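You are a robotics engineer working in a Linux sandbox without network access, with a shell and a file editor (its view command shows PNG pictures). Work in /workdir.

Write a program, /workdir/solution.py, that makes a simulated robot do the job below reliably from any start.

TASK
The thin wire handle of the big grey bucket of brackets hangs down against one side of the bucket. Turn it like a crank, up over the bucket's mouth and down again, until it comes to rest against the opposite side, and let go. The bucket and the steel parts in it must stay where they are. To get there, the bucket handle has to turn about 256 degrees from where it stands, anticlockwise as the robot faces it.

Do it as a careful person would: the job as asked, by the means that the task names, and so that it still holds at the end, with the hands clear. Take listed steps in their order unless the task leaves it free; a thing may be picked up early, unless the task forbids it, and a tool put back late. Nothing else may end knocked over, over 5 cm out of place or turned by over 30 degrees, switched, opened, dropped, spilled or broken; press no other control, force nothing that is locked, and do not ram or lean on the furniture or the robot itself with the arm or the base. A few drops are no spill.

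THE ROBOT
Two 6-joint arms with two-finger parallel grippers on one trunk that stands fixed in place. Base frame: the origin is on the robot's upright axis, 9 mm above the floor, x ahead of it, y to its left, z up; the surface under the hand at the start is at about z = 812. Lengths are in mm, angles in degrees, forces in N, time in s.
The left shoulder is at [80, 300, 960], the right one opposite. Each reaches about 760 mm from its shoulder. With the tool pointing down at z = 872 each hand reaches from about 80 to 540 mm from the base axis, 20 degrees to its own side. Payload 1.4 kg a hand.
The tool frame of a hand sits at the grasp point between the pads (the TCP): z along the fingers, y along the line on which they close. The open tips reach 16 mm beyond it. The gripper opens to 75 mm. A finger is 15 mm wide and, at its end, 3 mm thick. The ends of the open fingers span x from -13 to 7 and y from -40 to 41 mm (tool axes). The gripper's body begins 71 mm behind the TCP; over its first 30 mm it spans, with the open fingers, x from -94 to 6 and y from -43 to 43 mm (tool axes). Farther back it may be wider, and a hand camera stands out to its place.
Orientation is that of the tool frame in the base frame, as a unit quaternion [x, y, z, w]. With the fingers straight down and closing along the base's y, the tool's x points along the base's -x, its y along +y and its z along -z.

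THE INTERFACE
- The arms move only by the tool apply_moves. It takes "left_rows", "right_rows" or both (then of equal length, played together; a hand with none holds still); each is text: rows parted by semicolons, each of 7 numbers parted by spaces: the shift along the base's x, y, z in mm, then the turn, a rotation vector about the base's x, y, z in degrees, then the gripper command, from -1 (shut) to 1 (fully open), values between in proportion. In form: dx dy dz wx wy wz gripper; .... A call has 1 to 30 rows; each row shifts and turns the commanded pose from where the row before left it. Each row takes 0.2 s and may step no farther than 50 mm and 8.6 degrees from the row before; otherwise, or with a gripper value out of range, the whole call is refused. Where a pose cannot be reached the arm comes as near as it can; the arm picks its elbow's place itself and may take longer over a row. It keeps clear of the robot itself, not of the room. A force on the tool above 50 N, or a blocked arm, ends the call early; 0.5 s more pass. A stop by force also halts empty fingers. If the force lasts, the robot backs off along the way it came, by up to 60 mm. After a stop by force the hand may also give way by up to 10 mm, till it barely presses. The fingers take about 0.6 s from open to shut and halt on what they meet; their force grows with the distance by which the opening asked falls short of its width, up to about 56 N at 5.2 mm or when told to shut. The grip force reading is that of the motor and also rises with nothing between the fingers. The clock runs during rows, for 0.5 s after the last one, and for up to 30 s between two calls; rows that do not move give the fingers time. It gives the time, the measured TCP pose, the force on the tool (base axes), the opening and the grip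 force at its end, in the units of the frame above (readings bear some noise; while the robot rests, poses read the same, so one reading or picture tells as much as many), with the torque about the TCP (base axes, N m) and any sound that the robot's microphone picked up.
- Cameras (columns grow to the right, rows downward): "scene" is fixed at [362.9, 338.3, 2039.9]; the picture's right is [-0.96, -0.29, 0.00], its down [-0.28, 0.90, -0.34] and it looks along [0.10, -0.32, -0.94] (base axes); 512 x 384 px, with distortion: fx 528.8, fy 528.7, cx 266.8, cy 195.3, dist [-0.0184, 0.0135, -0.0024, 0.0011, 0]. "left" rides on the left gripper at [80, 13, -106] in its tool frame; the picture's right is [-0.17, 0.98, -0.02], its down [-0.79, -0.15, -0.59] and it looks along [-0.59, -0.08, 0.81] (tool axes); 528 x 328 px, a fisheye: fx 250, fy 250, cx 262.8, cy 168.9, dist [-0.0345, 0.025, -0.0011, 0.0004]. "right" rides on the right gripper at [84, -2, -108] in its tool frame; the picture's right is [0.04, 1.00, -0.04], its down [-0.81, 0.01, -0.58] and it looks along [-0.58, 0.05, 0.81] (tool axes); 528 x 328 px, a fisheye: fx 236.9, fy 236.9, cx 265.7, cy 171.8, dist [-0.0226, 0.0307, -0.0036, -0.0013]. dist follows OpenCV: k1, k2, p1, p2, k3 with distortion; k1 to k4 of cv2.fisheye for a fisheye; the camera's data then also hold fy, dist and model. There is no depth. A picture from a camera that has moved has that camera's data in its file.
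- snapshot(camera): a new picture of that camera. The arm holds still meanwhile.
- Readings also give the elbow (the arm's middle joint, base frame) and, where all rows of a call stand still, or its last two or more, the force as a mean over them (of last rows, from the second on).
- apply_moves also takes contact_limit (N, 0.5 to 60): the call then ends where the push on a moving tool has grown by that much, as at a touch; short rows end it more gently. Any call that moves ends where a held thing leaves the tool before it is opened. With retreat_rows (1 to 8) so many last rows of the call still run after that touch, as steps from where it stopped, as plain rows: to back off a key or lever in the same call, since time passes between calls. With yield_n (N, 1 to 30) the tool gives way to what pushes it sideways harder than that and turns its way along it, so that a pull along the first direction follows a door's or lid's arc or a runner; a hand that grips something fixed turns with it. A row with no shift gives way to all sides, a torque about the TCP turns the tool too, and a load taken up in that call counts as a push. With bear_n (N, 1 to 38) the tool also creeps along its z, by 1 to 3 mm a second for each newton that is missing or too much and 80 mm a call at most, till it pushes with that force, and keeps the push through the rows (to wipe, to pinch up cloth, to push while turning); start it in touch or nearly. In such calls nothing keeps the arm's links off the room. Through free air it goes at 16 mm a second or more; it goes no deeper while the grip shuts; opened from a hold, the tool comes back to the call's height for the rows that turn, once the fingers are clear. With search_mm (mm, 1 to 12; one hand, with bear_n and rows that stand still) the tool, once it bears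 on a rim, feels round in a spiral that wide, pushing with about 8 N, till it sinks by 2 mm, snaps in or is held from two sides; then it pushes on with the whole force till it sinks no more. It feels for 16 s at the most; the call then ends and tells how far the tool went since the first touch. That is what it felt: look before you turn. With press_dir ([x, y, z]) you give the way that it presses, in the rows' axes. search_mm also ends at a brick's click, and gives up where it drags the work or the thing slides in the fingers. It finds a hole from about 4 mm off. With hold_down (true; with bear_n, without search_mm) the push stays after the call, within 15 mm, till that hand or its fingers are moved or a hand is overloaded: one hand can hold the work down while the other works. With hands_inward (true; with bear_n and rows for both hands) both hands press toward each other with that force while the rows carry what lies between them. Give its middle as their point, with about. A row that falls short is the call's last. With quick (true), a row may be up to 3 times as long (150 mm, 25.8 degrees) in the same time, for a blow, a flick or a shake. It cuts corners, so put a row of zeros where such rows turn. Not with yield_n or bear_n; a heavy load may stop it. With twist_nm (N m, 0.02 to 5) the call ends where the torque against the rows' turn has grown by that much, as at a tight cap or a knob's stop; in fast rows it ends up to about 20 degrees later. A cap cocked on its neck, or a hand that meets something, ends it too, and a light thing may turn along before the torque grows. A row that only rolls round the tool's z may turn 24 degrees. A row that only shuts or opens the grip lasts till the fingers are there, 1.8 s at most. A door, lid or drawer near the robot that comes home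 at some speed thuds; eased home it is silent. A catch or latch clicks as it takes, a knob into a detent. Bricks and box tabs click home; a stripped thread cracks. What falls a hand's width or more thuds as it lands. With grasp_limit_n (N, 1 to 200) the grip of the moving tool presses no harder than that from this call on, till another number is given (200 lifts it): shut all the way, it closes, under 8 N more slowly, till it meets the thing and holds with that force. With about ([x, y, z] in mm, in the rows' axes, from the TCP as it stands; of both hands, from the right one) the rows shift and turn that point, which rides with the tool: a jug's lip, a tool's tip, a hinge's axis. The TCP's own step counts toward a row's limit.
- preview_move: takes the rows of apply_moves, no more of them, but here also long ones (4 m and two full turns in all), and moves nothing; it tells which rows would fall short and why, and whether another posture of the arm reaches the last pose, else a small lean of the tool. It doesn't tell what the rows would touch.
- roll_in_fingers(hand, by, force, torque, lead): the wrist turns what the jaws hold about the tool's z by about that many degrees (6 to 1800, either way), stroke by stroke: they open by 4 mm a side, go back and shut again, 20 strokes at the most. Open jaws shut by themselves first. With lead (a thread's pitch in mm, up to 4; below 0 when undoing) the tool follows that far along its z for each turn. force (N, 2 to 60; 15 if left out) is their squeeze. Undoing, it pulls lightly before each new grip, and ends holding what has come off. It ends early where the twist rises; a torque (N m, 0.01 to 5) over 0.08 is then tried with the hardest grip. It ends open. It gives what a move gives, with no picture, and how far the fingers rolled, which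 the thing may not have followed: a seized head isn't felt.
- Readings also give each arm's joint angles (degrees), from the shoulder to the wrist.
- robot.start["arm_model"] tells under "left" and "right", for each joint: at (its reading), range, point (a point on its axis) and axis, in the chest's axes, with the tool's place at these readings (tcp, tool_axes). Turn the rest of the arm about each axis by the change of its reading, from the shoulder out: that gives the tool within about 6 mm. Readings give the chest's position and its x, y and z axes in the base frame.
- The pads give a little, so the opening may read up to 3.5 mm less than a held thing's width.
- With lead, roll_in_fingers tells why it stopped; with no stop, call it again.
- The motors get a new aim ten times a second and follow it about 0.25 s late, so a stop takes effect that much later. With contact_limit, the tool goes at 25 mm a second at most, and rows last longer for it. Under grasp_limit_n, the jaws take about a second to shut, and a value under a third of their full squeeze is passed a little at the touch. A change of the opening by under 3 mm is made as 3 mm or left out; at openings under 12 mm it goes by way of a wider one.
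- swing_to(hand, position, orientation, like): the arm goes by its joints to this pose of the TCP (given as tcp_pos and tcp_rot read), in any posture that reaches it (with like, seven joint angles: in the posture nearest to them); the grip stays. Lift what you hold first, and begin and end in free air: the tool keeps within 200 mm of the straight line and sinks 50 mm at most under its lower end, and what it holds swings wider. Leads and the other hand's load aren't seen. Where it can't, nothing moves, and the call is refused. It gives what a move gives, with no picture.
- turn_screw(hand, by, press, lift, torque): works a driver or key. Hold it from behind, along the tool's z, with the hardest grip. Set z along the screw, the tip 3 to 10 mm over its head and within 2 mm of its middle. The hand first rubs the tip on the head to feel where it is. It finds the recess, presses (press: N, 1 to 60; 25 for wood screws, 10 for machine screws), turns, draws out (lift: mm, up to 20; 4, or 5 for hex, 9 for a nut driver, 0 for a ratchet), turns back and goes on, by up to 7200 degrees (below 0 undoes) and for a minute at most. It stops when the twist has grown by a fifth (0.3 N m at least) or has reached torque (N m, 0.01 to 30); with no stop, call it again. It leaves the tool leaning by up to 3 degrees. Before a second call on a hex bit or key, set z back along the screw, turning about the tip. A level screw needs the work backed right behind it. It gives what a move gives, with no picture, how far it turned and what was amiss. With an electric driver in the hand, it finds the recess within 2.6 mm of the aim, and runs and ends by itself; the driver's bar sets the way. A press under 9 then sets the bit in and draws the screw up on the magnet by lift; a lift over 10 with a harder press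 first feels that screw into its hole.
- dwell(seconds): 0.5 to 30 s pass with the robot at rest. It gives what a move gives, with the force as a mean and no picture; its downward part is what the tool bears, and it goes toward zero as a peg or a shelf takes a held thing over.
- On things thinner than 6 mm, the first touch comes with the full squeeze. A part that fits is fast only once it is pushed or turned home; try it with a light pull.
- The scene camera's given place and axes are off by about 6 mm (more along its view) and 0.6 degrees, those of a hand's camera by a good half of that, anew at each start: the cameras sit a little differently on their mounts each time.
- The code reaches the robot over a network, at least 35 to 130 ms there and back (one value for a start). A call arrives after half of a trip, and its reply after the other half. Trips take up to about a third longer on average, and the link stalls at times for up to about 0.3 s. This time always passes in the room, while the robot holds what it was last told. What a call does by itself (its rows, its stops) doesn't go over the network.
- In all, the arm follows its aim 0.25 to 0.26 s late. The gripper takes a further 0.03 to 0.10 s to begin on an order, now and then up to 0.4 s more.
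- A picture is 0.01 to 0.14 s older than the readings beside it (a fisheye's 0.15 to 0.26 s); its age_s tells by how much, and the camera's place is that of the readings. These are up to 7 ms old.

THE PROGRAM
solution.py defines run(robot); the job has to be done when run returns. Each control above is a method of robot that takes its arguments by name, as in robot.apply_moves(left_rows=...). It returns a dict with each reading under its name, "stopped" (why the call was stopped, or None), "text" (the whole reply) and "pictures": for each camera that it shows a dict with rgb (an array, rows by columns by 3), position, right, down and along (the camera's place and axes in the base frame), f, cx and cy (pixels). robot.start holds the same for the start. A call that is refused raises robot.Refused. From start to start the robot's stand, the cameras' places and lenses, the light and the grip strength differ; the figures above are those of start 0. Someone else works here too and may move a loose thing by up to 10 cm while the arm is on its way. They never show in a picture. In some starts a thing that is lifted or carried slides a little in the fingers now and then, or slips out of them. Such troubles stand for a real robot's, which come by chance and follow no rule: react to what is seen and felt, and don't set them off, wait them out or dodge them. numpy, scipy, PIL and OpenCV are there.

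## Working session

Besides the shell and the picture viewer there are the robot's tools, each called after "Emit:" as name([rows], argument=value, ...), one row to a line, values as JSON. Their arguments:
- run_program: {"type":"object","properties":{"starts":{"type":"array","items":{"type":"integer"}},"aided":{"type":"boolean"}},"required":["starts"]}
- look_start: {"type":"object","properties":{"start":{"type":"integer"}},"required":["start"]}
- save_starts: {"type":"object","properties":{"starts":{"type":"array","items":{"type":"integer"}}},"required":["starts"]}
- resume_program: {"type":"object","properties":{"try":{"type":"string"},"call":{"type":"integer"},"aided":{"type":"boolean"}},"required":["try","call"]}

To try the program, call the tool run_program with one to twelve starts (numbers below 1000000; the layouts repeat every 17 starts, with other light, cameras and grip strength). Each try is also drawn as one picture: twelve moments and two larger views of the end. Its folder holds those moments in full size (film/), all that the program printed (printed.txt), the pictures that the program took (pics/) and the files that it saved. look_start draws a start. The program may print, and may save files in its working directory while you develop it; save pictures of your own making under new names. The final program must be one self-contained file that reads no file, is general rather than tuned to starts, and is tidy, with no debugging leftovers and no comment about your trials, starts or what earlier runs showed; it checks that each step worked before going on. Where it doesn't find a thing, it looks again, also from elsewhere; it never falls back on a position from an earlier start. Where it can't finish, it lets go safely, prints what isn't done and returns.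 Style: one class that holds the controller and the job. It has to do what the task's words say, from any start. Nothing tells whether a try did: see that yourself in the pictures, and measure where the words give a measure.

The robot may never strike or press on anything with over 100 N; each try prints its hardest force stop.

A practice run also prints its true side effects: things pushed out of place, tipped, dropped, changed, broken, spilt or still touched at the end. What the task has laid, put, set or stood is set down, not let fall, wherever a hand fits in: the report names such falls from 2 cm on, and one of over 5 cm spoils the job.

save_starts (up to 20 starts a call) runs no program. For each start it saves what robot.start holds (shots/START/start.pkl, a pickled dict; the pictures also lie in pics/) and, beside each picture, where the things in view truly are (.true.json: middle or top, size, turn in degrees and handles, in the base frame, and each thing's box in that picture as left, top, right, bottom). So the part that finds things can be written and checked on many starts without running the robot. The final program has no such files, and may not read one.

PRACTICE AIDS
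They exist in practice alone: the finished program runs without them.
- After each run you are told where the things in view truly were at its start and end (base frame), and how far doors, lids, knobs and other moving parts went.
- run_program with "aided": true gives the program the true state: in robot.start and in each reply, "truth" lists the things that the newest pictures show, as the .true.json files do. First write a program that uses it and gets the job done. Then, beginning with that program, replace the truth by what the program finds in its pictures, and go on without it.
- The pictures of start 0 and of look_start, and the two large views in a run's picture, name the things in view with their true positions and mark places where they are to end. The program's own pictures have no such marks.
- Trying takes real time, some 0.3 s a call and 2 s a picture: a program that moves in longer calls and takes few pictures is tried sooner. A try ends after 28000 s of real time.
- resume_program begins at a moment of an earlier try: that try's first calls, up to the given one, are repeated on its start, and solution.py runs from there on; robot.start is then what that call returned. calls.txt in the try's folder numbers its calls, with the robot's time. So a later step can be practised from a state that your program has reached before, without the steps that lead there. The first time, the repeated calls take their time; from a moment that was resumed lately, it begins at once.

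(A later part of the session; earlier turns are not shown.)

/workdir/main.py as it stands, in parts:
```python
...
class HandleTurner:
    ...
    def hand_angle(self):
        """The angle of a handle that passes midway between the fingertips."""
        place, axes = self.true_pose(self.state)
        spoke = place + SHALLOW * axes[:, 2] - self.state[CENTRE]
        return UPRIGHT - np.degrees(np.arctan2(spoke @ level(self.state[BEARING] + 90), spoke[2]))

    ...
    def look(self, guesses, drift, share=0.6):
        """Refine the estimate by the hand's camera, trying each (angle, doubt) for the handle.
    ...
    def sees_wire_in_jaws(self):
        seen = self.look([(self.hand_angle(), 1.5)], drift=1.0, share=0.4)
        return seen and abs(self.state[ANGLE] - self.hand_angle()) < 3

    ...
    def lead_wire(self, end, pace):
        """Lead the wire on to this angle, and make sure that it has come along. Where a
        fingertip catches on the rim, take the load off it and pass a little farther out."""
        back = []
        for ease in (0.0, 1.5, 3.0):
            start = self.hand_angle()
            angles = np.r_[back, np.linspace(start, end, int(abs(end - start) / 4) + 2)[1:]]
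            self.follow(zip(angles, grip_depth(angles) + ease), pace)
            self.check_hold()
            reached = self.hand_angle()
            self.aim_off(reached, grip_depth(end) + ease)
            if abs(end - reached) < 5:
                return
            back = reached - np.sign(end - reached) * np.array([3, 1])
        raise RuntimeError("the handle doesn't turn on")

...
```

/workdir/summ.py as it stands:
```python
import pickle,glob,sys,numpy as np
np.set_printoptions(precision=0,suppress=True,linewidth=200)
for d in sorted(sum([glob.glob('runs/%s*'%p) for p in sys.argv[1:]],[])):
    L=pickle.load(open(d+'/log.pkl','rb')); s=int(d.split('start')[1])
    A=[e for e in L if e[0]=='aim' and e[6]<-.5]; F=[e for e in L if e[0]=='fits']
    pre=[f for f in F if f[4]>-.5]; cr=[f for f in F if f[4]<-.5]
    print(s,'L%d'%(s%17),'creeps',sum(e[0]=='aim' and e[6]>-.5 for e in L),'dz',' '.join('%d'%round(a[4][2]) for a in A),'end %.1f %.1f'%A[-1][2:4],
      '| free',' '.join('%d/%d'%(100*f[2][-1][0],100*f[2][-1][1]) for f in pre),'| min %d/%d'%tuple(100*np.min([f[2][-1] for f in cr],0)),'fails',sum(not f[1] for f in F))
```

Emit:
run_program(starts=[340,357,341,342,343,346,347,348,365,351,355,356])

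```text
start 340: the program ran to its end; ended at 95 s after 67 calls; force stops 0; side effects: none; picture: runs/022_start340/film.png
truly, at the start (base frame, mm): bucket handle middle [627.0, -43.0, 994.0], turned to -38.0 degrees (shut -38.0, open 218.0); scaly bracket middle [537.0, -486.0, 827.0], turned -76.0 degrees; rusty bracket middle [553.0, 114.0, 911.0], turned 18.0 degrees; wide bolt strap middle [521.0, 112.0, 1012.0], turned 15.0 degrees; rusty bracket middle [524.0, 102.0, 998.0], turned 15.0 degrees; wire brush middle [437.0, -528.0, 832.0], turned -81.0 degrees; bare bracket middle [508.0, 50.0, 870.0], turned -72.0 degrees; bare bracket middle [554.0, 71.0, 870.0], turned -75.0 degrees; rusty bracket middle [525.0, 59.0, 952.0], turned 107.0 degrees; bucket middle [567.0, 74.0, 971.0], turned 47.0 degrees; bare bracket middle [575.0, 68.0, 911.0], turned 15.0 degrees; bare bracket middle [573.0, 74.0, 952.0], turned 106.0 degrees; rusty bracket middle [603.0, 85.0, 870.0], turned -74.0 degrees; wide bolt strap middle [569.0, 81.0, 1001.0], turned 107.0 degrees; bare bracket middle [621.0, 92.0, 952.0], turned 108.0 degrees; rust-spotted bracket middle [651.0, -475.0, 827.0], turned -55.0 degrees
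truly, at the end (base frame, mm): bucket handle middle [507.0, 191.0, 994.0], turned to 218.0 degrees (shut -38.0, open 218.0); wire brush middle [437.0, -528.0, 832.0], turned -81.0 degrees; scaly bracket middle [537.0, -486.0, 827.0], turned -76.0 degrees; rust-spotted bracket middle [651.0, -475.0, 827.0], turned -55.0 degrees; spanner middle [451.0, -838.0, 816.0], turned -93.0 degrees; sanding block middle [625.0, -742.0, 828.0], turned -23.0 degrees
truly, parts that move: bucket handle turns from -38 (shut) to 218 (open) degrees: -38 at the start, -38 to 218 on the way, 218 at the end
look False ['0.69 0.36'] [ 571.7   76.2 
pinch test True
The handle rests against the far side, 256 degrees round.

start 357: the program ran to its end; ended at 88 s after 65 calls; force stops 0; side effects: none; picture: runs/022_start357/film.png
truly, at the start (base frame, mm): bucket handle middle [627.0, -43.0, 994.0], turned to -38.0 degrees (shut -38.0, open 218.0); scaly bracket middle [537.0, -486.0, 827.0], turned -76.0 degrees; rusty bracket middle [553.0, 114.0, 911.0], turned 18.0 degrees; wide bolt strap middle [521.0, 112.0, 1012.0], turned 15.0 degrees; rusty bracket middle [524.0, 102.0, 998.0], turned 15.0 degrees; wire brush middle [437.0, -528.0, 832.0], turned -81.0 degrees; rusty bracket middle [525.0, 59.0, 952.0], turned 107.0 degrees; bucket middle [567.0, 74.0, 971.0], turned 47.0 degrees; bare bracket middle [575.0, 68.0, 911.0], turned 15.0 degrees; bare bracket middle [573.0, 74.0, 952.0], turned 106.0 degrees; wide bolt strap middle [569.0, 81.0, 1001.0], turned 107.0 degrees; bare bracket middle [621.0, 92.0, 952.0], turned 108.0 degrees; rust-spotted bracket middle [651.0, -475.0, 827.0], turned -55.0 degrees; narrow bolt strap middle [498.0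, 54.0, 1027.0], turned 16.0 degrees; bare bracket middle [562.0, 38.0, 998.0], turned 12.0 degrees; bare bracket middle [583.0, 17.0, 911.0], turned 14.0 degrees
truly, at the end (base frame, mm): bucket handle middle [507.0, 191.0, 994.0], turned to 218.0 degrees (shut -38.0, open 218.0); wire brush middle [437.0, -528.0, 832.0], turned -81.0 degrees; scaly bracket middle [537.0, -486.0, 827.0], turned -76.0 degrees; rust-spotted bracket middle [651.0, -475.0, 827.0], turned -55.0 degrees; spanner middle [451.0, -838.0, 816.0], turned -93.0 degrees; sanding block middle [625.0, -742.0, 828.0], turned -23.0 degrees
truly, parts that move: bucket handle turns from -38 (shut) to 218 (open) degrees: -38 at the start, -38 to 218 on the way, 218 at the end
The handle rests against the far side, 256 degrees round.

start 341: the program ran to its end; ended at 89 s after 65 calls; force stops 0; side effects: none; picture: runs/022_start341/film.png
truly, at the start (base frame, mm): bucket handle middle [617.0, -137.0, 898.0], turned to -38.0 degrees (shut -38.0, open 218.0); wide bolt strap middle [577.0, -90.0, 899.0], turned -10.0 degrees; narrow bolt strap middle [504.0, -48.0, 928.0], turned 15.0 degrees; narrow bolt strap middle [570.0, -94.0, 890.0], turned 173.0 degrees; bare bracket middle [561.0, -64.0, 901.0], turned 10.0 degrees; bucket middle [566.0, -32.0, 878.0], turned 46.0 degrees; scaly bracket middle [538.0, -543.0, 750.0], turned -82.0 degrees; rusty bracket middle [529.0, -6.0, 901.0], turned 13.0 degrees; wide bolt strap middle [527.0, 3.0, 914.0], turned 13.0 degrees; wire brush middle [448.0, -561.0, 754.0], turned -93.0 degrees; wide bolt strap middle [568.0, -26.0, 904.0], turned 105.0 degrees; rust-spotted bracket middle [630.0, -528.0, 750.0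], turned -87.0 degrees
truly, at the end (base frame, mm): bucket handle middle [516.0, 73.0, 898.0], turned to 218.0 degrees (shut -38.0, open 218.0); wire brush middle [448.0, -561.0, 754.0], turned -93.0 degrees; scaly bracket middle [538.0, -543.0, 750.0], turned -82.0 degrees; rust-spotted bracket middle [630.0, -528.0, 750.0], turned -87.0 degrees; spanner middle [441.0, -839.0, 740.0], turned -95.0 degrees
truly, parts that move: bucket handle turns from -38 (shut) to 218 (open) degrees: -38 at the start, -38 to 218 on the way, 218 at the end
The handle rests against the far side, 256 degrees round.

start 342: the program ran to its end; ended at 86 s after 65 calls; force stops 0; side effects: none; picture: runs/022_start342/film.png
truly, at the start (base frame, mm): bucket handle middle [667.0, -96.0, 865.0], turned to -38.0 degrees (shut -38.0, open 218.0); narrow bolt strap middle [551.0, -20.0, 893.0], turned 20.0 degrees; wide bolt strap middle [568.0, 30.0, 880.0], turned 19.0 degrees; scaly bracket middle [616.0, -477.0, 722.0], turned -79.0 degrees; wide bolt strap middle [625.0, -54.0, 865.0], turned -5.0 degrees; rusty bracket middle [571.0, 21.0, 868.0], turned 19.0 degrees; wire brush middle [527.0, -537.0, 727.0], turned -90.0 degrees; narrow bolt strap middle [618.0, -59.0, 857.0], turned 179.0 degrees; bare bracket middle [607.0, -31.0, 868.0], turned 16.0 degrees; wide bolt strap middle [610.0, 6.0, 870.0], turned 110.0 degrees; bucket middle [609.0, 0.0, 845.0], turned 51.0 degrees; bare bracket middle [614.0, 1.0, 829.0], turned 110.0 degrees; rust-spotted bracket middle [699.0, -462.0, 722.0], turned -73.0 degrees
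truly, at the end (base frame, mm): bucket handle middle [551.0, 96.0, 865.0], turned to 218.0 degrees (shut -38.0, open 218.0); wire brush middle [527.0, -537.0, 727.0], turned -90.0 degrees; scaly bracket middle [616.0, -477.0, 722.0], turned -79.0 degrees; brush can middle [523.0, 806.0, 762.0], turned -84.0 degrees
truly, parts that move: bucket handle turns from -38 (shut) to 218 (open) degrees: -38 at the start, -38 to 218 on the way, 218 at the end
The handle rests against the far side, 256 degrees round.

start 343: the program ran to its end; ended at 92 s after 67 calls; force stops 0; side effects: none; picture: runs/022_start343/film.png
truly, at the start (base frame, mm): bucket handle middle [714.0, -102.0, 960.0], turned to -38.0 degrees (shut -38.0, open 218.0); wire brush middle [518.0, -573.0, 805.0], turned -99.0 degrees; wide bolt strap middle [615.0, 49.0, 977.0], turned 14.0 degrees; scaly bracket middle [617.0, -540.0, 800.0], turned -102.0 degrees; rusty bracket middle [617.0, 39.0, 964.0], turned 14.0 degrees; rusty bracket middle [645.0, 50.0, 881.0], turned 17.0 degrees; bare bracket middle [601.0, -11.0, 841.0], turned -74.0 degrees; narrow bolt strap middle [591.0, -6.0, 992.0], turned 15.0 degrees; wide bolt strap middle [670.0, -51.0, 961.0], turned -10.0 degrees; rusty bracket middle [617.0, -2.0, 920.0], turned 106.0 degrees; bare bracket middle [672.0, -43.0, 881.0], turned 13.0 degrees; narrow bolt strap middle [663.0, -56.0, 952.0], turned 174.0 degrees; bare bracket middle [653.0, -23.0, 964.0], turned 11.0 degrees; bare bracket middle [646.0, 9.0, 841.0], turned -76.0 degrees; bare bracket middle [649.0, 20.0, 802.0], turned -161.0 degrees; rusty bracket middle [665.0, -26.0, 802.0], turned -165.0 degrees
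truly, at the end (base frame, mm): bucket handle middle [603.0, 125.0, 960.0], turned to 218.0 degrees (shut -38.0, open 218.0); wire brush middle [518.0, -573.0, 805.0], turned -99.0 degrees; scaly bracket middle [617.0, -540.0, 800.0], turned -102.0 degrees
truly, parts that move: bucket handle turns from -38 (shut) to 218 (open) degrees: -38 at the start, -38 to 218 on the way, 218 at the end
look False ['0.71 0.39'] [ 661.3   10.7 
pinch test True
The handle rests against the far side, 256 degrees round.

start 346: the program ran to its end; ended at 86 s after 65 calls; force stops 0; side effects: none; picture: runs/022_start346/film.png
truly, at the start (base frame, mm): bucket handle middle [702.0, -187.0, 889.0], turned to -38.0 degrees (shut -38.0, open 218.0); narrow bolt strap middle [597.0, -91.0, 918.0], turned 11.0 degrees; wide bolt strap middle [666.0, -137.0, 889.0], turned -14.0 degrees; rusty bracket middle [620.0, -89.0, 852.0], turned 101.0 degrees; bare bracket middle [605.0, -96.0, 780.0], turned -78.0 degrees; narrow bolt strap middle [658.0, -141.0, 881.0], turned 169.0 degrees; bare bracket middle [652.0, -111.0, 892.0], turned 6.0 degrees; bare bracket middle [668.0, -131.0, 816.0], turned 9.0 degrees; rusty bracket middle [623.0, -52.0, 892.0], turned 9.0 degrees; bucket middle [659.0, -80.0, 869.0], turned 42.0 degrees; wide bolt strap middle [622.0, -43.0, 904.0], turned 10.0 degrees; bare bracket middle [664.0, -80.0, 852.0], turned 101.0 degrees; bare bracket middle [647.0, -81.0, 780.0], turned -80.0 degrees; rusty bracket middle [663.0, -114.0, 744.0], turned -169.0 degrees; wire brush middle [496.0, -589.0, 749.0], turned -101.0 degrees; wide bolt strap middle [661.0, -74.0, 894.0], turned 101.0 degrees
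truly, at the end (base frame, mm): bucket handle middle [616.0, 27.0, 889.0], turned to 218.0 degrees (shut -38.0, open 218.0); wire brush middle [496.0, -589.0, 749.0], turned -101.0 degrees; scaly bracket middle [592.0, -581.0, 742.0], turned -79.0 degrees
truly, parts that move: bucket handle turns from -38 (shut) to 218 (open) degrees: -38 at the start, -38 to 218 on the way, 218 at the end
The handle rests against the far side, 256 degrees round.

start 347: the program ran to its end; ended at 93 s after 67 calls; force stops 0; side effects: none; picture: runs/022_start347/film.png
truly, at the start (base frame, mm): bucket handle middle [560.0, -123.0, 978.0], turned to -38.0 degrees (shut -38.0, open 218.0); scaly bracket middle [450.0, -535.0, 817.0], turned -89.0 degrees; wide bolt strap middle [520.0, -68.0, 979.0], turned -14.0 degrees; bare bracket middle [501.0, 54.0, 819.0], turned -171.0 degrees; narrow bolt strap middle [513.0, -72.0, 970.0], turned 169.0 degrees; rusty bracket middle [504.0, 36.0, 898.0], turned 12.0 degrees; bare bracket middle [454.0, -22.0, 859.0], turned -78.0 degrees; wide bolt strap middle [473.0, 37.0, 995.0], turned 9.0 degrees; rusty bracket middle [475.0, 26.0, 982.0], turned 9.0 degrees; bare bracket middle [505.0, -39.0, 982.0], turned 6.0 degrees; rusty bracket middle [471.0, -15.0, 938.0], turned 101.0 degrees; rust-spotted bracket middle [536.0, -555.0, 817.0], turned -91.0 degrees; narrow bolt strap middle [445.0, -17.0, 1011.0], turned 10.0 degrees; bare bracket middle [501.0, -6.0, 859.0], turned -81.0 degrees; bare bracket middle [520.0, -11.0, 898.0], turned 9.0 degrees; bucket middle [513.0, -5.0, 956.0], turned 42.0 degrees
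truly, at the end (base frame, mm): bucket handle middle [467.0, 114.0, 978.0], turned to 218.0 degrees (shut -38.0, open 218.0); wire brush middle [340.0, -580.0, 822.0], turned -99.0 degrees; scaly bracket middle [450.0, -535.0, 817.0], turned -89.0 degrees; rust-spotted bracket middle [536.0, -555.0, 817.0], turned -91.0 degrees; sanding block middle [447.0, -800.0, 817.0], turned -51.0 degrees; spanner middle [314.0, -871.0, 806.0], turned -99.0 degrees
truly, parts that move: bucket handle turns from -38 (shut) to 218 (open) degrees: -38 at the start, -38 to 218 on the way, 218 at the end
look False ['0.67 0.40'] [ 523.2   -1.  
pinch test True
The handle rests against the far side, 256 degrees round.

start 348: the program ran to its end; ended at 90 s after 65 calls; force stops 0; side effects: none; picture: runs/022_start348/film.png
truly, at the start (base frame, mm): bucket handle middle [638.0, -128.0, 874.0], turned to -38.0 degrees (shut -38.0, open 218.0); narrow bolt strap middle [522.0, -46.0, 903.0], turned 18.0 degrees; wide bolt strap middle [596.0, -83.0, 874.0], turned -7.0 degrees; narrow bolt strap middle [589.0, -88.0, 866.0], turned 176.0 degrees; rusty bracket middle [545.0, -41.0, 837.0], turned 108.0 degrees; bare bracket middle [579.0, -58.0, 877.0], turned 13.0 degrees; bare bracket middle [531.0, -49.0, 765.0], turned -71.0 degrees; bare bracket middle [597.0, -76.0, 801.0], turned 16.0 degrees; wide bolt strap middle [541.0, 6.0, 889.0], turned 16.0 degrees; scaly bracket middle [576.0, -519.0, 727.0], turned -87.0 degrees; rusty bracket middle [544.0, -3.0, 877.0], turned 16.0 degrees; bucket middle [582.0, -27.0, 854.0], turned 49.0 degrees; bare bracket middle [588.0, -26.0, 837.0], turned 108.0 degrees; wide bolt strap middle [584.0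, -20.0, 880.0], turned 108.0 degrees; bare bracket middle [571.0, -29.0, 765.0], turned -74.0 degrees; rusty bracket middle [591.0, -61.0, 729.0], turned -162.0 degrees
truly, at the end (base frame, mm): bucket handle middle [527.0, 74.0, 874.0], turned to 218.0 degrees (shut -38.0, open 218.0); wire brush middle [488.0, -571.0, 732.0], turned -78.0 degrees; scaly bracket middle [576.0, -519.0, 727.0], turned -87.0 degrees; brush can middle [526.0, 807.0, 768.0], turned -86.0 degrees
truly, parts that move: bucket handle turns from -38 (shut) to 218 (open) degrees: -38 at the start, -38 to 218 on the way, 218 at the end
The handle rests against the far side, 256 degrees round.

start 365: the program ran to its end; ended at 92 s after 65 calls; force stops 0; side effects: none; picture: runs/022_start365/film.png
truly, at the start (base frame, mm): bucket handle middle [638.0, -128.0, 874.0], turned to -38.0 degrees (shut -38.0, open 218.0); narrow bolt strap middle [522.0, -46.0, 903.0], turned 18.0 degrees; wide bolt strap middle [596.0, -83.0, 874.0], turned -7.0 degrees; narrow bolt strap middle [589.0, -88.0, 866.0], turned 176.0 degrees; rusty bracket middle [545.0, -41.0, 837.0], turned 108.0 degrees; bare bracket middle [579.0, -58.0, 877.0], turned 13.0 degrees; bare bracket middle [531.0, -49.0, 765.0], turned -71.0 degrees; bare bracket middle [597.0, -76.0, 801.0], turned 16.0 degrees; scaly bracket middle [576.0, -519.0, 727.0], turned -87.0 degrees; wide bolt strap middle [541.0, 6.0, 889.0], turned 16.0 degrees; rusty bracket middle [544.0, -3.0, 877.0], turned 16.0 degrees; bucket middle [582.0, -27.0, 854.0], turned 49.0 degrees; bare bracket middle [588.0, -26.0, 837.0], turned 108.0 degrees; wire brush middle [488.0, -571.0, 732.0], turned -78.0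 degrees; wide bolt strap middle [584.0, -20.0, 879.0], turned 108.0 degrees; bare bracket middle [571.0, -29.0, 765.0], turned -74.0 degrees
truly, at the end (base frame, mm): bucket handle middle [527.0, 74.0, 874.0], turned to 218.0 degrees (shut -38.0, open 218.0); wire brush middle [488.0, -571.0, 732.0], turned -78.0 degrees; scaly bracket middle [576.0, -519.0, 727.0], turned -87.0 degrees; brush can middle [526.0, 807.0, 768.0], turned -86.0 degrees
truly, parts that move: bucket handle turns from -38 (shut) to 218 (open) degrees: -38 at the start, -38 to 218 on the way, 218 at the end
The handle rests against the far side, 256 degrees round.

start 351: the program ran to its end; ended at 93 s after 67 calls; force stops 0; side effects: none; picture: runs/022_start351/film.png
truly, at the start (base frame, mm): bucket handle middle [574.0, -139.0, 969.0], turned to -38.0 degrees (shut -38.0, open 218.0); wide bolt strap middle [533.0, -86.0, 970.0], turned -11.0 degrees; narrow bolt strap middle [525.0, -90.0, 961.0], turned 172.0 degrees; narrow bolt strap middle [455.0, -37.0, 1001.0], turned 12.0 degrees; scaly bracket middle [459.0, -562.0, 807.0], turned -96.0 degrees; bare bracket middle [516.0, -57.0, 972.0], turned 8.0 degrees; wide bolt strap middle [481.0, 17.0, 986.0], turned 11.0 degrees; bucket middle [523.0, -23.0, 946.0], turned 43.0 degrees; rusty bracket middle [484.0, 7.0, 972.0], turned 11.0 degrees; wide bolt strap middle [526.0, -15.0, 975.0], turned 103.0 degrees; rust-spotted bracket middle [573.0, -570.0, 807.0], turned -99.0 degrees; bare bracket middle [576.0, -8.0, 928.0], turned 104.0 degrees; wire brush middle [363.0, -615.0, 814.0], turned -75.0 degrees; wide bolt strap middle [769.0, -104.0, 799.0], turned -114.0 degrees
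truly, at the end (base frame, mm): bucket handle middle [473.0, 94.0, 969.0], turned to 218.0 degrees (shut -38.0, open 218.0); wire brush middle [363.0, -615.0, 814.0], turned -75.0 degrees; scaly bracket middle [459.0, -562.0, 807.0], turned -96.0 degrees; rust-spotted bracket middle [573.0, -570.0, 807.0], turned -99.0 degrees; spanner middle [353.0, -896.0, 796.0], turned -98.0 degrees
truly, parts that move: bucket handle turns from -38 (shut) to 218 (open) degrees: -38 at the start, -38 to 218 on the way, 218 at the end
look False ['0.77 0.38'] [ 526.9  -25.2 
pinch test True
The handle rests against the far side, 256 degrees round.

start 355: the program ran to its end; ended at 88 s after 65 calls; force stops 0; side effects: none; picture: runs/022_start355/film.png
truly, at the start (base frame, mm): bucket handle middle [672.0, -200.0, 883.0], turned to -38.0 degrees (shut -38.0, open 218.0); narrow bolt strap middle [569.0, -103.0, 912.0], turned 10.0 degrees; wide bolt strap middle [637.0, -150.0, 883.0], turned -15.0 degrees; rusty bracket middle [593.0, -102.0, 846.0], turned 100.0 degrees; narrow bolt strap middle [630.0, -154.0, 875.0], turned 168.0 degrees; bare bracket middle [624.0, -124.0, 886.0], turned 5.0 degrees; bare bracket middle [640.0, -144.0, 810.0], turned 8.0 degrees; rusty bracket middle [597.0, -64.0, 886.0], turned 8.0 degrees; bucket middle [632.0, -93.0, 862.0], turned 41.0 degrees; wide bolt strap middle [596.0, -55.0, 898.0], turned 8.0 degrees; bare bracket middle [637.0, -93.0, 846.0], turned 100.0 degrees; bare bracket middle [620.0, -94.0, 774.0], turned -82.0 degrees; wide bolt strap middle [634.0, -87.0, 888.0], turned 100.0 degrees; rusty bracket middle [635.0, -127.0, 738.0], turned -170.0 degrees; scaly bracket middle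 [555.0, -574.0, 737.0], turned -97.0 degrees; rusty bracket middle [664.0, -86.0, 774.0], turned -80.0 degrees
truly, at the end (base frame, mm): bucket handle middle [591.0, 15.0, 883.0], turned to 218.0 degrees (shut -38.0, open 218.0); wire brush middle [466.0, -617.0, 741.0], turned -102.0 degrees; scaly bracket middle [555.0, -574.0, 737.0], turned -97.0 degrees; rust-spotted bracket middle [646.0, -582.0, 737.0], turned -85.0 degrees
truly, parts that move: bucket handle turns from -38 (shut) to 218 (open) degrees: -38 at the start, -38 to 218 on the way, 218 at the end
The handle rests against the far side, 256 degrees round.

start 356: the program ran to its end; ended at 90 s after 65 calls; force stops 0; side effects: none; picture: runs/022_start356/film.png
truly, at the start (base frame, mm): bucket handle middle [683.0, -195.0, 869.0], turned to -38.0 degrees (shut -38.0, open 218.0); narrow bolt strap middle [581.0, -98.0, 898.0], turned 10.0 degrees; wide bolt strap middle [648.0, -145.0, 869.0], turned -15.0 degrees; narrow bolt strap middle [641.0, -149.0, 861.0], turned 168.0 degrees; rusty bracket middle [605.0, -97.0, 833.0], turned 100.0 degrees; bare bracket middle [635.0, -119.0, 872.0], turned 5.0 degrees; bare bracket middle [589.0, -103.0, 761.0], turned -79.0 degrees; rusty bracket middle [608.0, -60.0, 872.0], turned 8.0 degrees; bucket middle [642.0, -88.0, 849.0], turned 41.0 degrees; wide bolt strap middle [607.0, -51.0, 884.0], turned 8.0 degrees; bare bracket middle [648.0, -88.0, 833.0], turned 100.0 degrees; wide bolt strap middle [645.0, -82.0, 875.0], turned 100.0 degrees; bare bracket middle [649.0, -94.0, 797.0], turned 8.0 degrees; bare bracket middle [631.0, -89.0, 761.0], turned -82.0 degrees; rusty bracket middle [646.0, -122.0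, 726.0], turned -170.0 degrees; scaly bracket middle [567.0, -564.0, 724.0], turned -96.0 degrees
truly, at the end (base frame, mm): bucket handle middle [602.0, 18.0, 869.0], turned to 218.0 degrees (shut -38.0, open 218.0); wire brush middle [474.0, -611.0, 728.0], turned -104.0 degrees; scaly bracket middle [567.0, -564.0, 724.0], turned -96.0 degrees
truly, parts that move: bucket handle turns from -38 (shut) to 218 (open) degrees: -38 at the start, -38 to 218 on the way, 218 at the end
The handle rests against the far side, 256 degrees round.
```

```bash
cd /workdir && cp main.py solution.py; python summ.py 022
```

```text
340 L0 creeps 3 dz 0 2 0 -1 0 -1 0 -1 1 1 1 4 -1 -2 -1 0 -2 -1 1 1 end 219.0 217.9 | free 71/94 72/72 62/57 63/53 75/80 | min 56/36 fails 1
341 L1 creeps 3 dz 1 1 -1 -1 0 1 1 -1 -1 2 -1 -1 0 0 0 1 -2 -1 0 0 end 217.4 217.2 | free 76/97 87/82 75/87 73/82 80/87 | min 66/56 fails 0
342 L2 creeps 3 dz 1 1 0 -1 -1 0 -2 0 1 1 1 -1 -1 -1 0 -1 -1 2 1 0 end 217.3 217.6 | free 80/97 81/84 79/93 80/93 85/74 | min 66/41 fails 0
343 L3 creeps 3 dz 2 -1 -1 0 -1 0 -1 -2 3 0 2 -1 -1 -2 -1 0 0 2 1 0 end 218.8 217.7 | free 73/96 84/89 74/89 69/85 76/84 | min 62/38 fails 1
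346 L6 creeps 3 dz 1 1 0 -1 -1 0 0 -1 1 -1 1 -1 0 -2 0 0 0 1 1 1 end 217.9 217.8 | free 77/98 82/90 69/93 84/91 78/61 | min 52/45 fails 0
347 L7 creeps 3 dz 0 0 -1 0 1 0 0 2 -3 -1 0 0 1 -1 0 0 0 -2 1 0 end 217.8 217.5 | free 67/97 80/85 76/89 77/91 74/76 | min 56/39 fails 1
348 L8 creeps 3 dz 2 0 -1 0 0 -1 -1 -1 0 1 1 0 -1 -2 0 0 -1 3 1 -2 end 217.8 217.6 | free 76/89 83/95 83/93 81/88 78/78 | min 60/55 fails 0
351 L11 creeps 3 dz 2 0 0 0 0 1 1 0 4 -4 -1 1 1 -2 0 0 0 0 2 0 end 218.2 217.1 | free 75/98 83/94 73/80 64/64 78/87 | min 62/38 fails 1
355 L15 creeps 3 dz 3 0 -1 0 -1 -1 -2 1 1 0 0 0 -1 -1 -1 -1 -1 1 -1 0 end 217.5 217.8 | free 76/97 82/87 82/91 73/77 77/83 | min 62/48 fails 0
356 L16 creeps 3 dz 1 2 0 -1 -1 0 -1 -1 0 0 1 1 0 0 -1 0 -1 -1 0 1 end 217.3 217.8 | free 76/97 83/90 72/84 75/67 77/76 | min 50/43 fails 0
357 L0 creeps 3 dz 1 0 -1 -1 -1 0 1 -1 0 0 2 3 -1 -2 0 -2 0 1 1 1 end 218.6 217.9 | free 72/96 85/88 72/72 69/61 74/76 | min 55/45 fails 0
365 L8 creeps 3 dz 0 0 -1 1 -1 1 -1 0 -1 0 -1 0 0 -1 -1 0 -1 1 0 0 end 217.5 217.6 | free 76/94 75/89 75/87 68/75 75/90 | min 56/50 fails 0
```

```bash
cd /workdir && python - <<'E'
s=open('main.py').read()
a="seen = self.look([(self.hand_angle(), 1.5)], drift=1.0, share=0.4)"
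assert s.count(a)==1
s=s.replace(a,a.replace("0.4","0.35"))
a="the handle doesn't turn on"
assert s.count(a)==1
s=s.replace(a,"the handle turns no farther")
open('main.py','w').write(s)
import ast,re
t=ast.parse(s)
names={n.id for x in t.body if isinstance(x,ast.Assign) for tg in x.targets for n in ast.walk(tg) if isinstance(n,ast.Name)}|{n.name for n in ast.walk(t) if isinstance(n,ast.FunctionDef)}
print('unused:',[n for n in names if len(re.findall(r'\b%s\b'%n,s))<2],'longest line',max(map(len,s.splitlines())))
print(re.findall(r'.*(?:open\(|pickle|truth|debug|TODO).*',s))
E
cp main.py solution.py && python -c "import solution"
```

```text
unused: ['__init__'] longest line 120
[]
```

Emit:
run_program(starts=[17004,17005,17009,17010,17012,17013,17014,17000,17007,17008,17011,17002])

```text
start 17004: the program ran to its end; ended at 86 s after 65 calls; force stops 0; side effects: none; picture: runs/023_start17004/film.png
truly, at the start (base frame, mm): bucket handle middle [680.0, -130.0, 961.0], turned to -38.0 degrees (shut -38.0, open 218.0); scaly bracket middle [552.0, -547.0, 800.0], turned -96.0 degrees; bare bracket middle [574.0, -30.0, 841.0], turned -78.0 degrees; wide bolt strap middle [640.0, -76.0, 961.0], turned -14.0 degrees; narrow bolt strap middle [565.0, -25.0, 993.0], turned 10.0 degrees; wire brush middle [461.0, -589.0, 805.0], turned -99.0 degrees; narrow bolt strap middle [632.0, -80.0, 952.0], turned 169.0 degrees; rusty bracket middle [591.0, -23.0, 920.0], turned 101.0 degrees; wide bolt strap middle [593.0, 29.0, 978.0], turned 9.0 degrees; bare bracket middle [625.0, -46.0, 964.0], turned 6.0 degrees; bare bracket middle [621.0, 46.0, 801.0], turned -171.0 degrees; rusty bracket middle [595.0, 18.0, 964.0], turned 9.0 degrees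; rusty bracket middle [624.0, 28.0, 881.0], turned 12.0 degrees; bare bracket middle [621.0, -14.0, 841.0], turned -81.0 degrees; bare bracket middle [640.0, -19.0, 881.0], turned 9.0 degrees; bucket middle [633.0, -12.0, 938.0], turned 41.0 degrees
truly, at the end (base frame, mm): bucket handle middle [587.0, 106.0, 961.0], turned to 218.0 degrees (shut -38.0, open 218.0); wire brush middle [461.0, -589.0, 805.0], turned -99.0 degrees; scaly bracket middle [552.0, -547.0, 800.0], turned -96.0 degrees; rust-spotted bracket middle [656.0, -567.0, 800.0], turned -86.0 degrees
truly, parts that move: bucket handle turns from -38 (shut) to 218 (open) degrees: -38 at the start, -38 to 218 on the way, 218 at the end
The handle rests against the far side, 256 degrees round.

start 17005: the program ran to its end; ended at 91 s after 65 calls; force stops 0; side effects: none; picture: runs/023_start17005/film.png
truly, at the start (base frame, mm): bucket handle middle [669.0, -116.0, 892.0], turned to -38.0 degrees (shut -38.0, open 218.0); narrow bolt strap middle [555.0, -28.0, 921.0], turned 15.0 degrees; scaly bracket middle [587.0, -505.0, 743.0], turned -93.0 degrees; wide bolt strap middle [629.0, -69.0, 892.0], turned -9.0 degrees; narrow bolt strap middle [622.0, -74.0, 884.0], turned 174.0 degrees; wide bolt strap middle [577.0, 23.0, 907.0], turned 14.0 degrees; rusty bracket middle [580.0, -24.0, 854.0], turned 106.0 degrees; bare bracket middle [564.0, -32.0, 781.0], turned -73.0 degrees; bare bracket middle [613.0, -43.0, 895.0], turned 11.0 degrees; wire brush middle [489.0, -565.0, 749.0], turned -65.0 degrees; bare bracket middle [631.0, -62.0, 818.0], turned 13.0 degrees; rusty bracket middle [580.0, 14.0, 895.0], turned 14.0 degrees; rusty bracket middle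 [605.0, 25.0, 818.0], turned 17.0 degrees; bare bracket middle [601.0, 41.0, 745.0], turned -166.0 degrees; bucket middle [617.0, -12.0, 871.0], turned 46.0 degrees; bare bracket middle [623.0, -11.0, 854.0], turned 105.0 degrees
truly, at the end (base frame, mm): bucket handle middle [566.0, 93.0, 892.0], turned to 218.0 degrees (shut -38.0, open 218.0); wire brush middle [489.0, -565.0, 749.0], turned -65.0 degrees; scaly bracket middle [587.0, -505.0, 743.0], turned -93.0 degrees
truly, parts that move: bucket handle turns from -38 (shut) to 218 (open) degrees: -38 at the start, -38 to 218 on the way, 218 at the end
The handle rests against the far side, 256 degrees round.

start 17009: the program ran to its end; ended at 89 s after 67 calls; force stops 0; side effects: none; picture: runs/023_start17009/film.png
truly, at the start (base frame, mm): bucket handle middle [630.0, -113.0, 886.0], turned to -38.0 degrees (shut -38.0, open 218.0); scaly bracket middle [542.0, -511.0, 739.0], turned -94.0 degrees; wide bolt strap middle [590.0, -66.0, 887.0], turned -10.0 degrees; narrow bolt strap middle [518.0, -24.0, 916.0], turned 14.0 degrees; narrow bolt strap middle [583.0, -70.0, 879.0], turned 173.0 degrees; wide bolt strap middle [540.0, 27.0, 902.0], turned 13.0 degrees; wire brush middle [452.0, -551.0, 745.0], turned -97.0 degrees; bare bracket middle [575.0, -40.0, 890.0], turned 10.0 degrees; bare bracket middle [592.0, -59.0, 813.0], turned 13.0 degrees; rusty bracket middle [542.0, 17.0, 890.0], turned 13.0 degrees; bucket middle [580.0, -8.0, 866.0], turned 46.0 degrees; rust-spotted bracket middle [646.0, -505.0, 739.0], turned -92.0 degrees; wide bolt strap middle [581.0, -2.0, 892.0], turned 105.0 degrees; bare bracket middle [628.0, 7.0, 849.0], turned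 106.0 degrees; sanding block middle [574.0, -684.0, 739.0], turned 2.0 degrees
truly, at the end (base frame, mm): bucket handle middle [529.0, 97.0, 886.0], turned to 218.0 degrees (shut -38.0, open 218.0); wire brush middle [452.0, -551.0, 745.0], turned -97.0 degrees; scaly bracket middle [542.0, -511.0, 739.0], turned -94.0 degrees; sanding block middle [574.0, -684.0, 739.0], turned 2.0 degrees; rust-spotted bracket middle [646.0, -505.0, 739.0], turned -92.0 degrees; spanner middle [453.0, -814.0, 728.0], turned -95.0 degrees
truly, parts that move: bucket handle turns from -38 (shut) to 218 (open) degrees: -38 at the start, -38 to 218 on the way, 218 at the end
The handle rests against the far side, 256 degrees round.

start 17010: the program ran to its end; ended at 85 s after 65 calls; force stops 0; side effects: none; picture: runs/023_start17010/film.png
truly, at the start (base frame, mm): bucket handle middle [642.0, -179.0, 882.0], turned to -38.0 degrees (shut -38.0, open 218.0); narrow bolt strap middle [534.0, -88.0, 911.0], turned 13.0 degrees; wide bolt strap middle [604.0, -131.0, 883.0], turned -12.0 degrees; narrow bolt strap middle [597.0, -135.0, 875.0], turned 172.0 degrees; rusty bracket middle [557.0, -85.0, 846.0], turned 104.0 degrees; bare bracket middle [589.0, -105.0, 885.0], turned 9.0 degrees; bare bracket middle [542.0, -92.0, 774.0], turned -76.0 degrees; bare bracket middle [606.0, -124.0, 810.0], turned 11.0 degrees; rusty bracket middle [559.0, -48.0, 885.0], turned 12.0 degrees; bucket middle [595.0, -74.0, 862.0], turned 44.0 degrees; bare bracket middle [600.0, -74.0, 846.0], turned 103.0 degrees; wide bolt strap middle [557.0, -39.0, 898.0], turned 12.0 degrees; bare bracket middle [584.0, -76.0, 774.0], turned -78.0 degrees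; wide bolt strap middle [597.0, -68.0, 888.0], turned 103.0 degrees; rusty bracket middle [601.0, -108.0, 738.0], turned -167.0 degrees; rusty bracket middle [584.0, -38.0, 810.0], turned 15.0 degrees
truly, at the end (base frame, mm): bucket handle middle [548.0, 31.0, 882.0], turned to 218.0 degrees (shut -38.0, open 218.0); wire brush middle [459.0, -589.0, 742.0], turned -88.0 degrees; scaly bracket middle [547.0, -554.0, 736.0], turned -78.0 degrees; rust-spotted bracket middle [642.0, -567.0, 736.0], turned -82.0 degrees
truly, parts that move: bucket handle turns from -38 (shut) to 218 (open) degrees: -38 at the start, -38 to 218 on the way, 218 at the end
The handle rests against the far side, 256 degrees round.

start 17012: the program ran to its end; ended at 91 s after 67 calls; force stops 0; side effects: none; picture: runs/023_start17012/film.png
truly, at the start (base frame, mm): bucket handle middle [640.0, -139.0, 975.0], turned to -38.0 degrees (shut -38.0, open 218.0); wide bolt strap middle [602.0, -84.0, 976.0], turned -15.0 degrees; scaly bracket middle [517.0, -570.0, 814.0], turned -91.0 degrees; narrow bolt strap middle [594.0, -88.0, 967.0], turned 168.0 degrees; narrow bolt strap middle [527.0, -32.0, 1007.0], turned 10.0 degrees; rusty bracket middle [553.0, -30.0, 935.0], turned 100.0 degrees; bare bracket middle [587.0, -54.0, 979.0], turned 5.0 degrees; wide bolt strap middle [556.0, 21.0, 992.0], turned 8.0 degrees; wire brush middle [412.0, -587.0, 822.0], turned -109.0 degrees; rusty bracket middle [557.0, 11.0, 979.0], turned 8.0 degrees; bucket middle [595.0, -21.0, 953.0], turned 41.0 degrees; bare bracket middle [601.0, -21.0, 935.0], turned 100.0 degrees; rust-spotted bracket middle [611.0, -569.0, 814.0], turned -93.0 degrees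; wide bolt strap middle [598.0, -14.0, 982.0], turned 100.0 degrees; bare bracket middle [649.0, -9.0, 935.0], turned 101.0 degrees
truly, at the end (base frame, mm): bucket handle middle [551.0, 98.0, 975.0], turned to 218.0 degrees (shut -38.0, open 218.0); wire brush middle [412.0, -587.0, 822.0], turned -109.0 degrees; scaly bracket middle [517.0, -570.0, 814.0], turned -91.0 degrees; rust-spotted bracket middle [611.0, -569.0, 814.0], turned -93.0 degrees; sanding block middle [543.0, -760.0, 815.0], turned -54.0 degrees; spanner middle [385.0, -882.0, 803.0], turned -100.0 degrees
truly, parts that move: bucket handle turns from -38 (shut) to 218 (open) degrees: -38 at the start, -38 to 218 on the way, 218 at the end
The handle rests against the far side, 256 degrees round.

start 17013: the program ran to its end; ended at 90 s after 69 calls; force stops 0; side effects: none; picture: runs/023_start17013/film.png
truly, at the start (base frame, mm): bucket handle middle [634.0, -156.0, 965.0], turned to -38.0 degrees (shut -38.0, open 218.0); wide bolt strap middle [595.0, -102.0, 966.0], turned -14.0 degrees; bare bracket middle [529.0, -56.0, 847.0], turned -78.0 degrees; bare bracket middle [597.0, -95.0, 886.0], turned 8.0 degrees; narrow bolt strap middle [520.0, -51.0, 997.0], turned 10.0 degrees; narrow bolt strap middle [587.0, -106.0, 957.0], turned 169.0 degrees; rusty bracket middle [546.0, -49.0, 925.0], turned 101.0 degrees; bare bracket middle [580.0, -73.0, 969.0], turned 6.0 degrees; rusty bracket middle [592.0, -77.0, 807.0], turned -170.0 degrees; scaly bracket middle [508.0, -581.0, 805.0], turned -103.0 degrees; bare bracket middle [576.0, -41.0, 847.0], turned -81.0 degrees; bucket middle [588.0, -39.0, 943.0], turned 41.0 degrees; bare bracket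 middle [594.0, -39.0, 925.0], turned 100.0 degrees; bare bracket middle [580.0, -30.0, 807.0], turned -166.0 degrees; rusty bracket middle [550.0, -9.0, 969.0], turned 9.0 degrees; wide bolt strap middle [548.0, 2.0, 982.0], turned 9.0 degrees
truly, at the end (base frame, mm): bucket handle middle [543.0, 78.0, 965.0], turned to 218.0 degrees (shut -38.0, open 218.0); wire brush middle [416.0, -616.0, 811.0], turned -92.0 degrees; scaly bracket middle [508.0, -581.0, 805.0], turned -103.0 degrees; rust-spotted bracket middle [593.0, -585.0, 805.0], turned -101.0 degrees; sanding block middle [535.0, -753.0, 806.0], turned 28.0 degrees
truly, parts that move: bucket handle turns from -38 (shut) to 218 (open) degrees: -38 at the start, -38 to 218 on the way, 218 at the end
The handle rests against the far side, 256 degrees round.

start 17014: the program ran to its end; ended at 85 s after 65 calls; force stops 0; side effects: none; picture: runs/023_start17014/film.png
truly, at the start (base frame, mm): bucket handle middle [653.0, -140.0, 966.0], turned to -38.0 degrees (shut -38.0, open 218.0); scaly bracket middle [530.0, -555.0, 807.0], turned -90.0 degrees; bare bracket middle [549.0, -40.0, 848.0], turned -79.0 degrees; wide bolt strap middle [614.0, -86.0, 966.0], turned -15.0 degrees; bare bracket middle [617.0, -79.0, 887.0], turned 8.0 degrees; narrow bolt strap middle [540.0, -35.0, 998.0], turned 10.0 degrees; narrow bolt strap middle [606.0, -90.0, 958.0], turned 168.0 degrees; rusty bracket middle [566.0, -33.0, 926.0], turned 100.0 degrees; wire brush middle [422.0, -582.0, 811.0], turned -99.0 degrees; bare bracket middle [600.0, -57.0, 970.0], turned 5.0 degrees; rusty bracket middle [612.0, -61.0, 808.0], turned -170.0 degrees; wide bolt strap middle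 [569.0, 18.0, 983.0], turned 8.0 degrees; bare bracket middle [596.0, 35.0, 808.0], turned -172.0 degrees; bare bracket middle [596.0, -24.0, 848.0], turned -82.0 degrees; rusty bracket middle [599.0, 17.0, 887.0], turned 11.0 degrees; rusty bracket middle [570.0, 8.0, 969.0], turned 8.0 degrees
truly, at the end (base frame, mm): bucket handle middle [564.0, 94.0, 966.0], turned to 218.0 degrees (shut -38.0, open 218.0); wire brush middle [422.0, -582.0, 811.0], turned -99.0 degrees; scaly bracket middle [530.0, -555.0, 807.0], turned -90.0 degrees; rust-spotted bracket middle [618.0, -568.0, 807.0], turned -87.0 degrees; sanding block middle [528.0, -744.0, 808.0], turned -71.0 degrees; spanner middle [400.0, -877.0, 796.0], turned -100.0 degrees
truly, parts that move: bucket handle turns from -38 (shut) to 218 (open) degrees: -38 at the start, -38 to 218 on the way, 218 at the end
The handle rests against the far side, 256 degrees round.

start 17000: the program ran to its end; ended at 86 s after 65 calls; force stops 0; side effects: none; picture: runs/023_start17000/film.png
truly, at the start (base frame, mm): bucket handle middle [627.0, -43.0, 994.0], turned to -38.0 degrees (shut -38.0, open 218.0); bare bracket middle [548.0, 133.0, 829.0], turned -165.0 degrees; scaly bracket middle [537.0, -486.0, 827.0], turned -76.0 degrees; rusty bracket middle [553.0, 114.0, 911.0], turned 18.0 degrees; wide bolt strap middle [521.0, 112.0, 1012.0], turned 15.0 degrees; rusty bracket middle [524.0, 102.0, 998.0], turned 15.0 degrees; wire brush middle [437.0, -528.0, 832.0], turned -81.0 degrees; bare bracket middle [508.0, 50.0, 870.0], turned -72.0 degrees; bare bracket middle [554.0, 71.0, 870.0], turned -75.0 degrees; rusty bracket middle [525.0, 59.0, 952.0], turned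 107.0 degrees; bucket middle [567.0, 74.0, 971.0], turned 47.0 degrees; bare bracket middle [575.0, 68.0, 911.0], turned 15.0 degrees; bare bracket middle [573.0, 74.0, 952.0], turned 106.0 degrees; rusty bracket middle [603.0, 85.0, 870.0], turned -74.0 degrees; wide bolt strap middle [569.0, 81.0, 1001.0], turned 107.0 degrees; bare bracket middle [621.0, 92.0, 952.0], turned 108.0 degrees
truly, at the end (base frame, mm): bucket handle middle [507.0, 191.0, 994.0], turned to 218.0 degrees (shut -38.0, open 218.0); wire brush middle [437.0, -528.0, 832.0], turned -81.0 degrees; scaly bracket middle [537.0, -486.0, 827.0], turned -76.0 degrees; rust-spotted bracket middle [651.0, -475.0, 827.0], turned -55.0 degrees; spanner middle [451.0, -838.0, 816.0], turned -93.0 degrees
truly, parts that move: bucket handle turns from -38 (shut) to 218 (open) degrees: -38 at the start, -38 to 218 on the way, 218 at the end
The handle rests against the far side, 256 degrees round.

start 17007: the program ran to its end; ended at 87 s after 65 calls; force stops 0; side effects: none; picture: runs/023_start17007/film.png
truly, at the start (base frame, mm): bucket handle middle [560.0, -123.0, 978.0], turned to -38.0 degrees (shut -38.0, open 218.0); scaly bracket middle [450.0, -535.0, 817.0], turned -89.0 degrees; wide bolt strap middle [520.0, -68.0, 979.0], turned -14.0 degrees; bare bracket middle [523.0, -60.0, 898.0], turned 9.0 degrees; bare bracket middle [501.0, 54.0, 819.0], turned -171.0 degrees; narrow bolt strap middle [513.0, -72.0, 970.0], turned 169.0 degrees; rusty bracket middle [504.0, 36.0, 898.0], turned 12.0 degrees; bare bracket middle [454.0, -22.0, 859.0], turned -78.0 degrees; wide bolt strap middle [473.0, 37.0, 995.0], turned 9.0 degrees; rusty bracket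 middle [518.0, -43.0, 819.0], turned -169.0 degrees; rusty bracket middle [475.0, 26.0, 982.0], turned 9.0 degrees; bare bracket middle [505.0, -39.0, 982.0], turned 6.0 degrees; rusty bracket middle [471.0, -15.0, 938.0], turned 101.0 degrees; rust-spotted bracket middle [536.0, -555.0, 817.0], turned -91.0 degrees; narrow bolt strap middle [445.0, -17.0, 1011.0], turned 10.0 degrees; bare bracket middle [501.0, -6.0, 859.0], turned -81.0 degrees
truly, at the end (base frame, mm): bucket handle middle [467.0, 114.0, 978.0], turned to 218.0 degrees (shut -38.0, open 218.0); wire brush middle [340.0, -580.0, 822.0], turned -99.0 degrees; scaly bracket middle [450.0, -535.0, 817.0], turned -89.0 degrees; rust-spotted bracket middle [536.0, -555.0, 817.0], turned -91.0 degrees; sanding block middle [447.0, -800.0, 817.0], turned -51.0 degrees; spanner middle [314.0, -871.0, 806.0], turned -99.0 degrees
truly, parts that move: bucket handle turns from -38 (shut) to 218 (open) degrees: -38 at the start, -38 to 218 on the way, 218 at the end
The handle rests against the far side, 256 degrees round.

start 17008: the program ran to its end; ended at 89 s after 65 calls; force stops 0; side effects: none; picture: runs/023_start17008/film.png
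truly, at the start (base frame, mm): bucket handle middle [638.0, -128.0, 874.0], turned to -38.0 degrees (shut -38.0, open 218.0); narrow bolt strap middle [522.0, -46.0, 903.0], turned 18.0 degrees; wide bolt strap middle [596.0, -83.0, 874.0], turned -7.0 degrees; narrow bolt strap middle [589.0, -88.0, 866.0], turned 176.0 degrees; rusty bracket middle [545.0, -41.0, 837.0], turned 108.0 degrees; bare bracket middle [579.0, -58.0, 877.0], turned 13.0 degrees; bare bracket middle [531.0, -49.0, 765.0], turned -71.0 degrees; bare bracket middle [597.0, -76.0, 801.0], turned 16.0 degrees; scaly bracket middle [576.0, -519.0, 727.0], turned -87.0 degrees; wide bolt strap middle [541.0, 6.0, 889.0], turned 16.0 degrees; rusty bracket middle [544.0, -3.0, 877.0], turned 16.0 degrees; bucket middle [582.0, -27.0, 854.0], turned 49.0 degrees; bare bracket middle [588.0, -26.0, 837.0], turned 108.0 degrees; wide bolt strap middle [584.0, -20.0, 880.0], turned 108.0 degrees; bare bracket middle [571.0, -29.0, 765.0], turned -74.0 degrees; rusty bracket middle [591.0, -61.0, 729.0], turned -162.0 degrees
truly, at the end (base frame, mm): bucket handle middle [527.0, 74.0, 874.0], turned to 218.0 degrees (shut -38.0, open 218.0); wire brush middle [488.0, -571.0, 732.0], turned -78.0 degrees; scaly bracket middle [576.0, -519.0, 727.0], turned -87.0 degrees; brush can middle [526.0, 807.0, 768.0], turned -86.0 degrees
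truly, parts that move: bucket handle turns from -38 (shut) to 218 (open) degrees: -38 at the start, -38 to 218 on the way, 218 at the end
The handle rests against the far side, 256 degrees round.

start 17011: the program ran to its end; ended at 85 s after 65 calls; force stops 0; side effects: none; picture: runs/023_start17011/film.png
truly, at the start (base frame, mm): bucket handle middle [574.0, -139.0, 969.0], turned to -38.0 degrees (shut -38.0, open 218.0); wide bolt strap middle [533.0, -86.0, 970.0], turned -11.0 degrees; bare bracket middle [465.0, -42.0, 849.0], turned -76.0 degrees; narrow bolt strap middle [525.0, -90.0, 961.0], turned 172.0 degrees; rusty bracket middle [481.0, -34.0, 928.0], turned 103.0 degrees; narrow bolt strap middle [455.0, -37.0, 1001.0], turned 12.0 degrees; scaly bracket middle [459.0, -562.0, 807.0], turned -96.0 degrees; bare bracket middle [516.0, -57.0, 972.0], turned 8.0 degrees; bare bracket middle [509.0, 36.0, 809.0], turned -169.0 degrees; bare bracket middle [511.0, -24.0, 849.0], turned -79.0 degrees; wide bolt strap middle [481.0, 17.0, 986.0], turned 11.0 degrees; bare bracket middle [531.0, -29.0, 889.0], turned 11.0 degrees; rusty bracket middle [512.0, 18.0, 889.0], turned 14.0 degrees; bucket middle [523.0, -23.0, 946.0], turned 43.0 degrees; bare bracket middle [529.0, -22.0, 928.0], turned 102.0 degrees; rusty bracket middle [484.0, 7.0, 972.0], turned 11.0 degrees
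truly, at the end (base frame, mm): bucket handle middle [473.0, 94.0, 969.0], turned to 218.0 degrees (shut -38.0, open 218.0); wire brush middle [363.0, -615.0, 814.0], turned -75.0 degrees; scaly bracket middle [459.0, -562.0, 807.0], turned -96.0 degrees; rust-spotted bracket middle [573.0, -570.0, 807.0], turned -99.0 degrees; spanner middle [353.0, -896.0, 796.0], turned -98.0 degrees
truly, parts that move: bucket handle turns from -38 (shut) to 218 (open) degrees: -38 at the start, -38 to 218 on the way, 218 at the end
The handle rests against the far side, 256 degrees round.

start 17002: the program ran to its end; ended at 89 s after 65 calls; force stops 0; side effects: none; picture: runs/023_start17002/film.png
truly, at the start (base frame, mm): bucket handle middle [667.0, -96.0, 865.0], turned to -38.0 degrees (shut -38.0, open 218.0); narrow bolt strap middle [551.0, -20.0, 893.0], turned 20.0 degrees; wide bolt strap middle [568.0, 30.0, 880.0], turned 19.0 degrees; scaly bracket middle [616.0, -477.0, 722.0], turned -79.0 degrees; wide bolt strap middle [625.0, -54.0, 865.0], turned -5.0 degrees; wire brush middle [527.0, -537.0, 727.0], turned -90.0 degrees; rusty bracket middle [571.0, 21.0, 868.0], turned 19.0 degrees; narrow bolt strap middle [618.0, -59.0, 857.0], turned 179.0 degrees; rusty bracket middle [574.0, -15.0, 829.0], turned 111.0 degrees; bare bracket middle [607.0, -31.0, 868.0], turned 16.0 degrees; bare bracket middle [560.0, -24.0, 759.0], turned -69.0 degrees; rusty bracket middle [595.0, 34.0, 794.0], turned 22.0 degrees; bare bracket middle [626.0, -47.0, 794.0], turned 18.0 degrees; bare bracket middle [589.0, 49.0, 724.0], turned -161.0 degrees; wide bolt strap middle [610.0, 6.0, 870.0], turned 110.0 degrees; bucket middle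 [609.0, 0.0, 845.0], turned 51.0 degrees
truly, at the end (base frame, mm): bucket handle middle [551.0, 96.0, 865.0], turned to 218.0 degrees (shut -38.0, open 218.0); wire brush middle [527.0, -537.0, 727.0], turned -90.0 degrees; scaly bracket middle [616.0, -477.0, 722.0], turned -79.0 degrees; brush can middle [523.0, 806.0, 762.0], turned -84.0 degrees
truly, parts that move: bucket handle turns from -38 (shut) to 218 (open) degrees: -38 at the start, -38 to 218 on the way, 218 at the end
The handle rests against the far side, 256 degrees round.
```

```bash
cd /workdir && cmp main.py solution.py && cmp solution.py runs/023_start17002/solution.py && python - <<'E'
import glob,cv2,numpy as np
tiles=[]
for d in sorted(glob.glob('runs/023_*')):
    f=sorted(glob.glob(d+'/film/*.png')); a,b=cv2.imread(f[0]),cv2.imread(f[-1]); h,w=a.shape[:2]
    t=np.hstack([cv2.resize(i[int(.3*h):int(.98*h),int(.15*w):int(.66*w)],(220,220)) for i in(a,b)])
    cv2.putText(t,d[-5:],(4,16),0,.55,(0,255,255),2); tiles.append(t)
cv2.imwrite('before_after.png',np.vstack([np.hstack(tiles[i:i+3]) for i in range(0,12,3)]))
E
```

```text
(no output)
```

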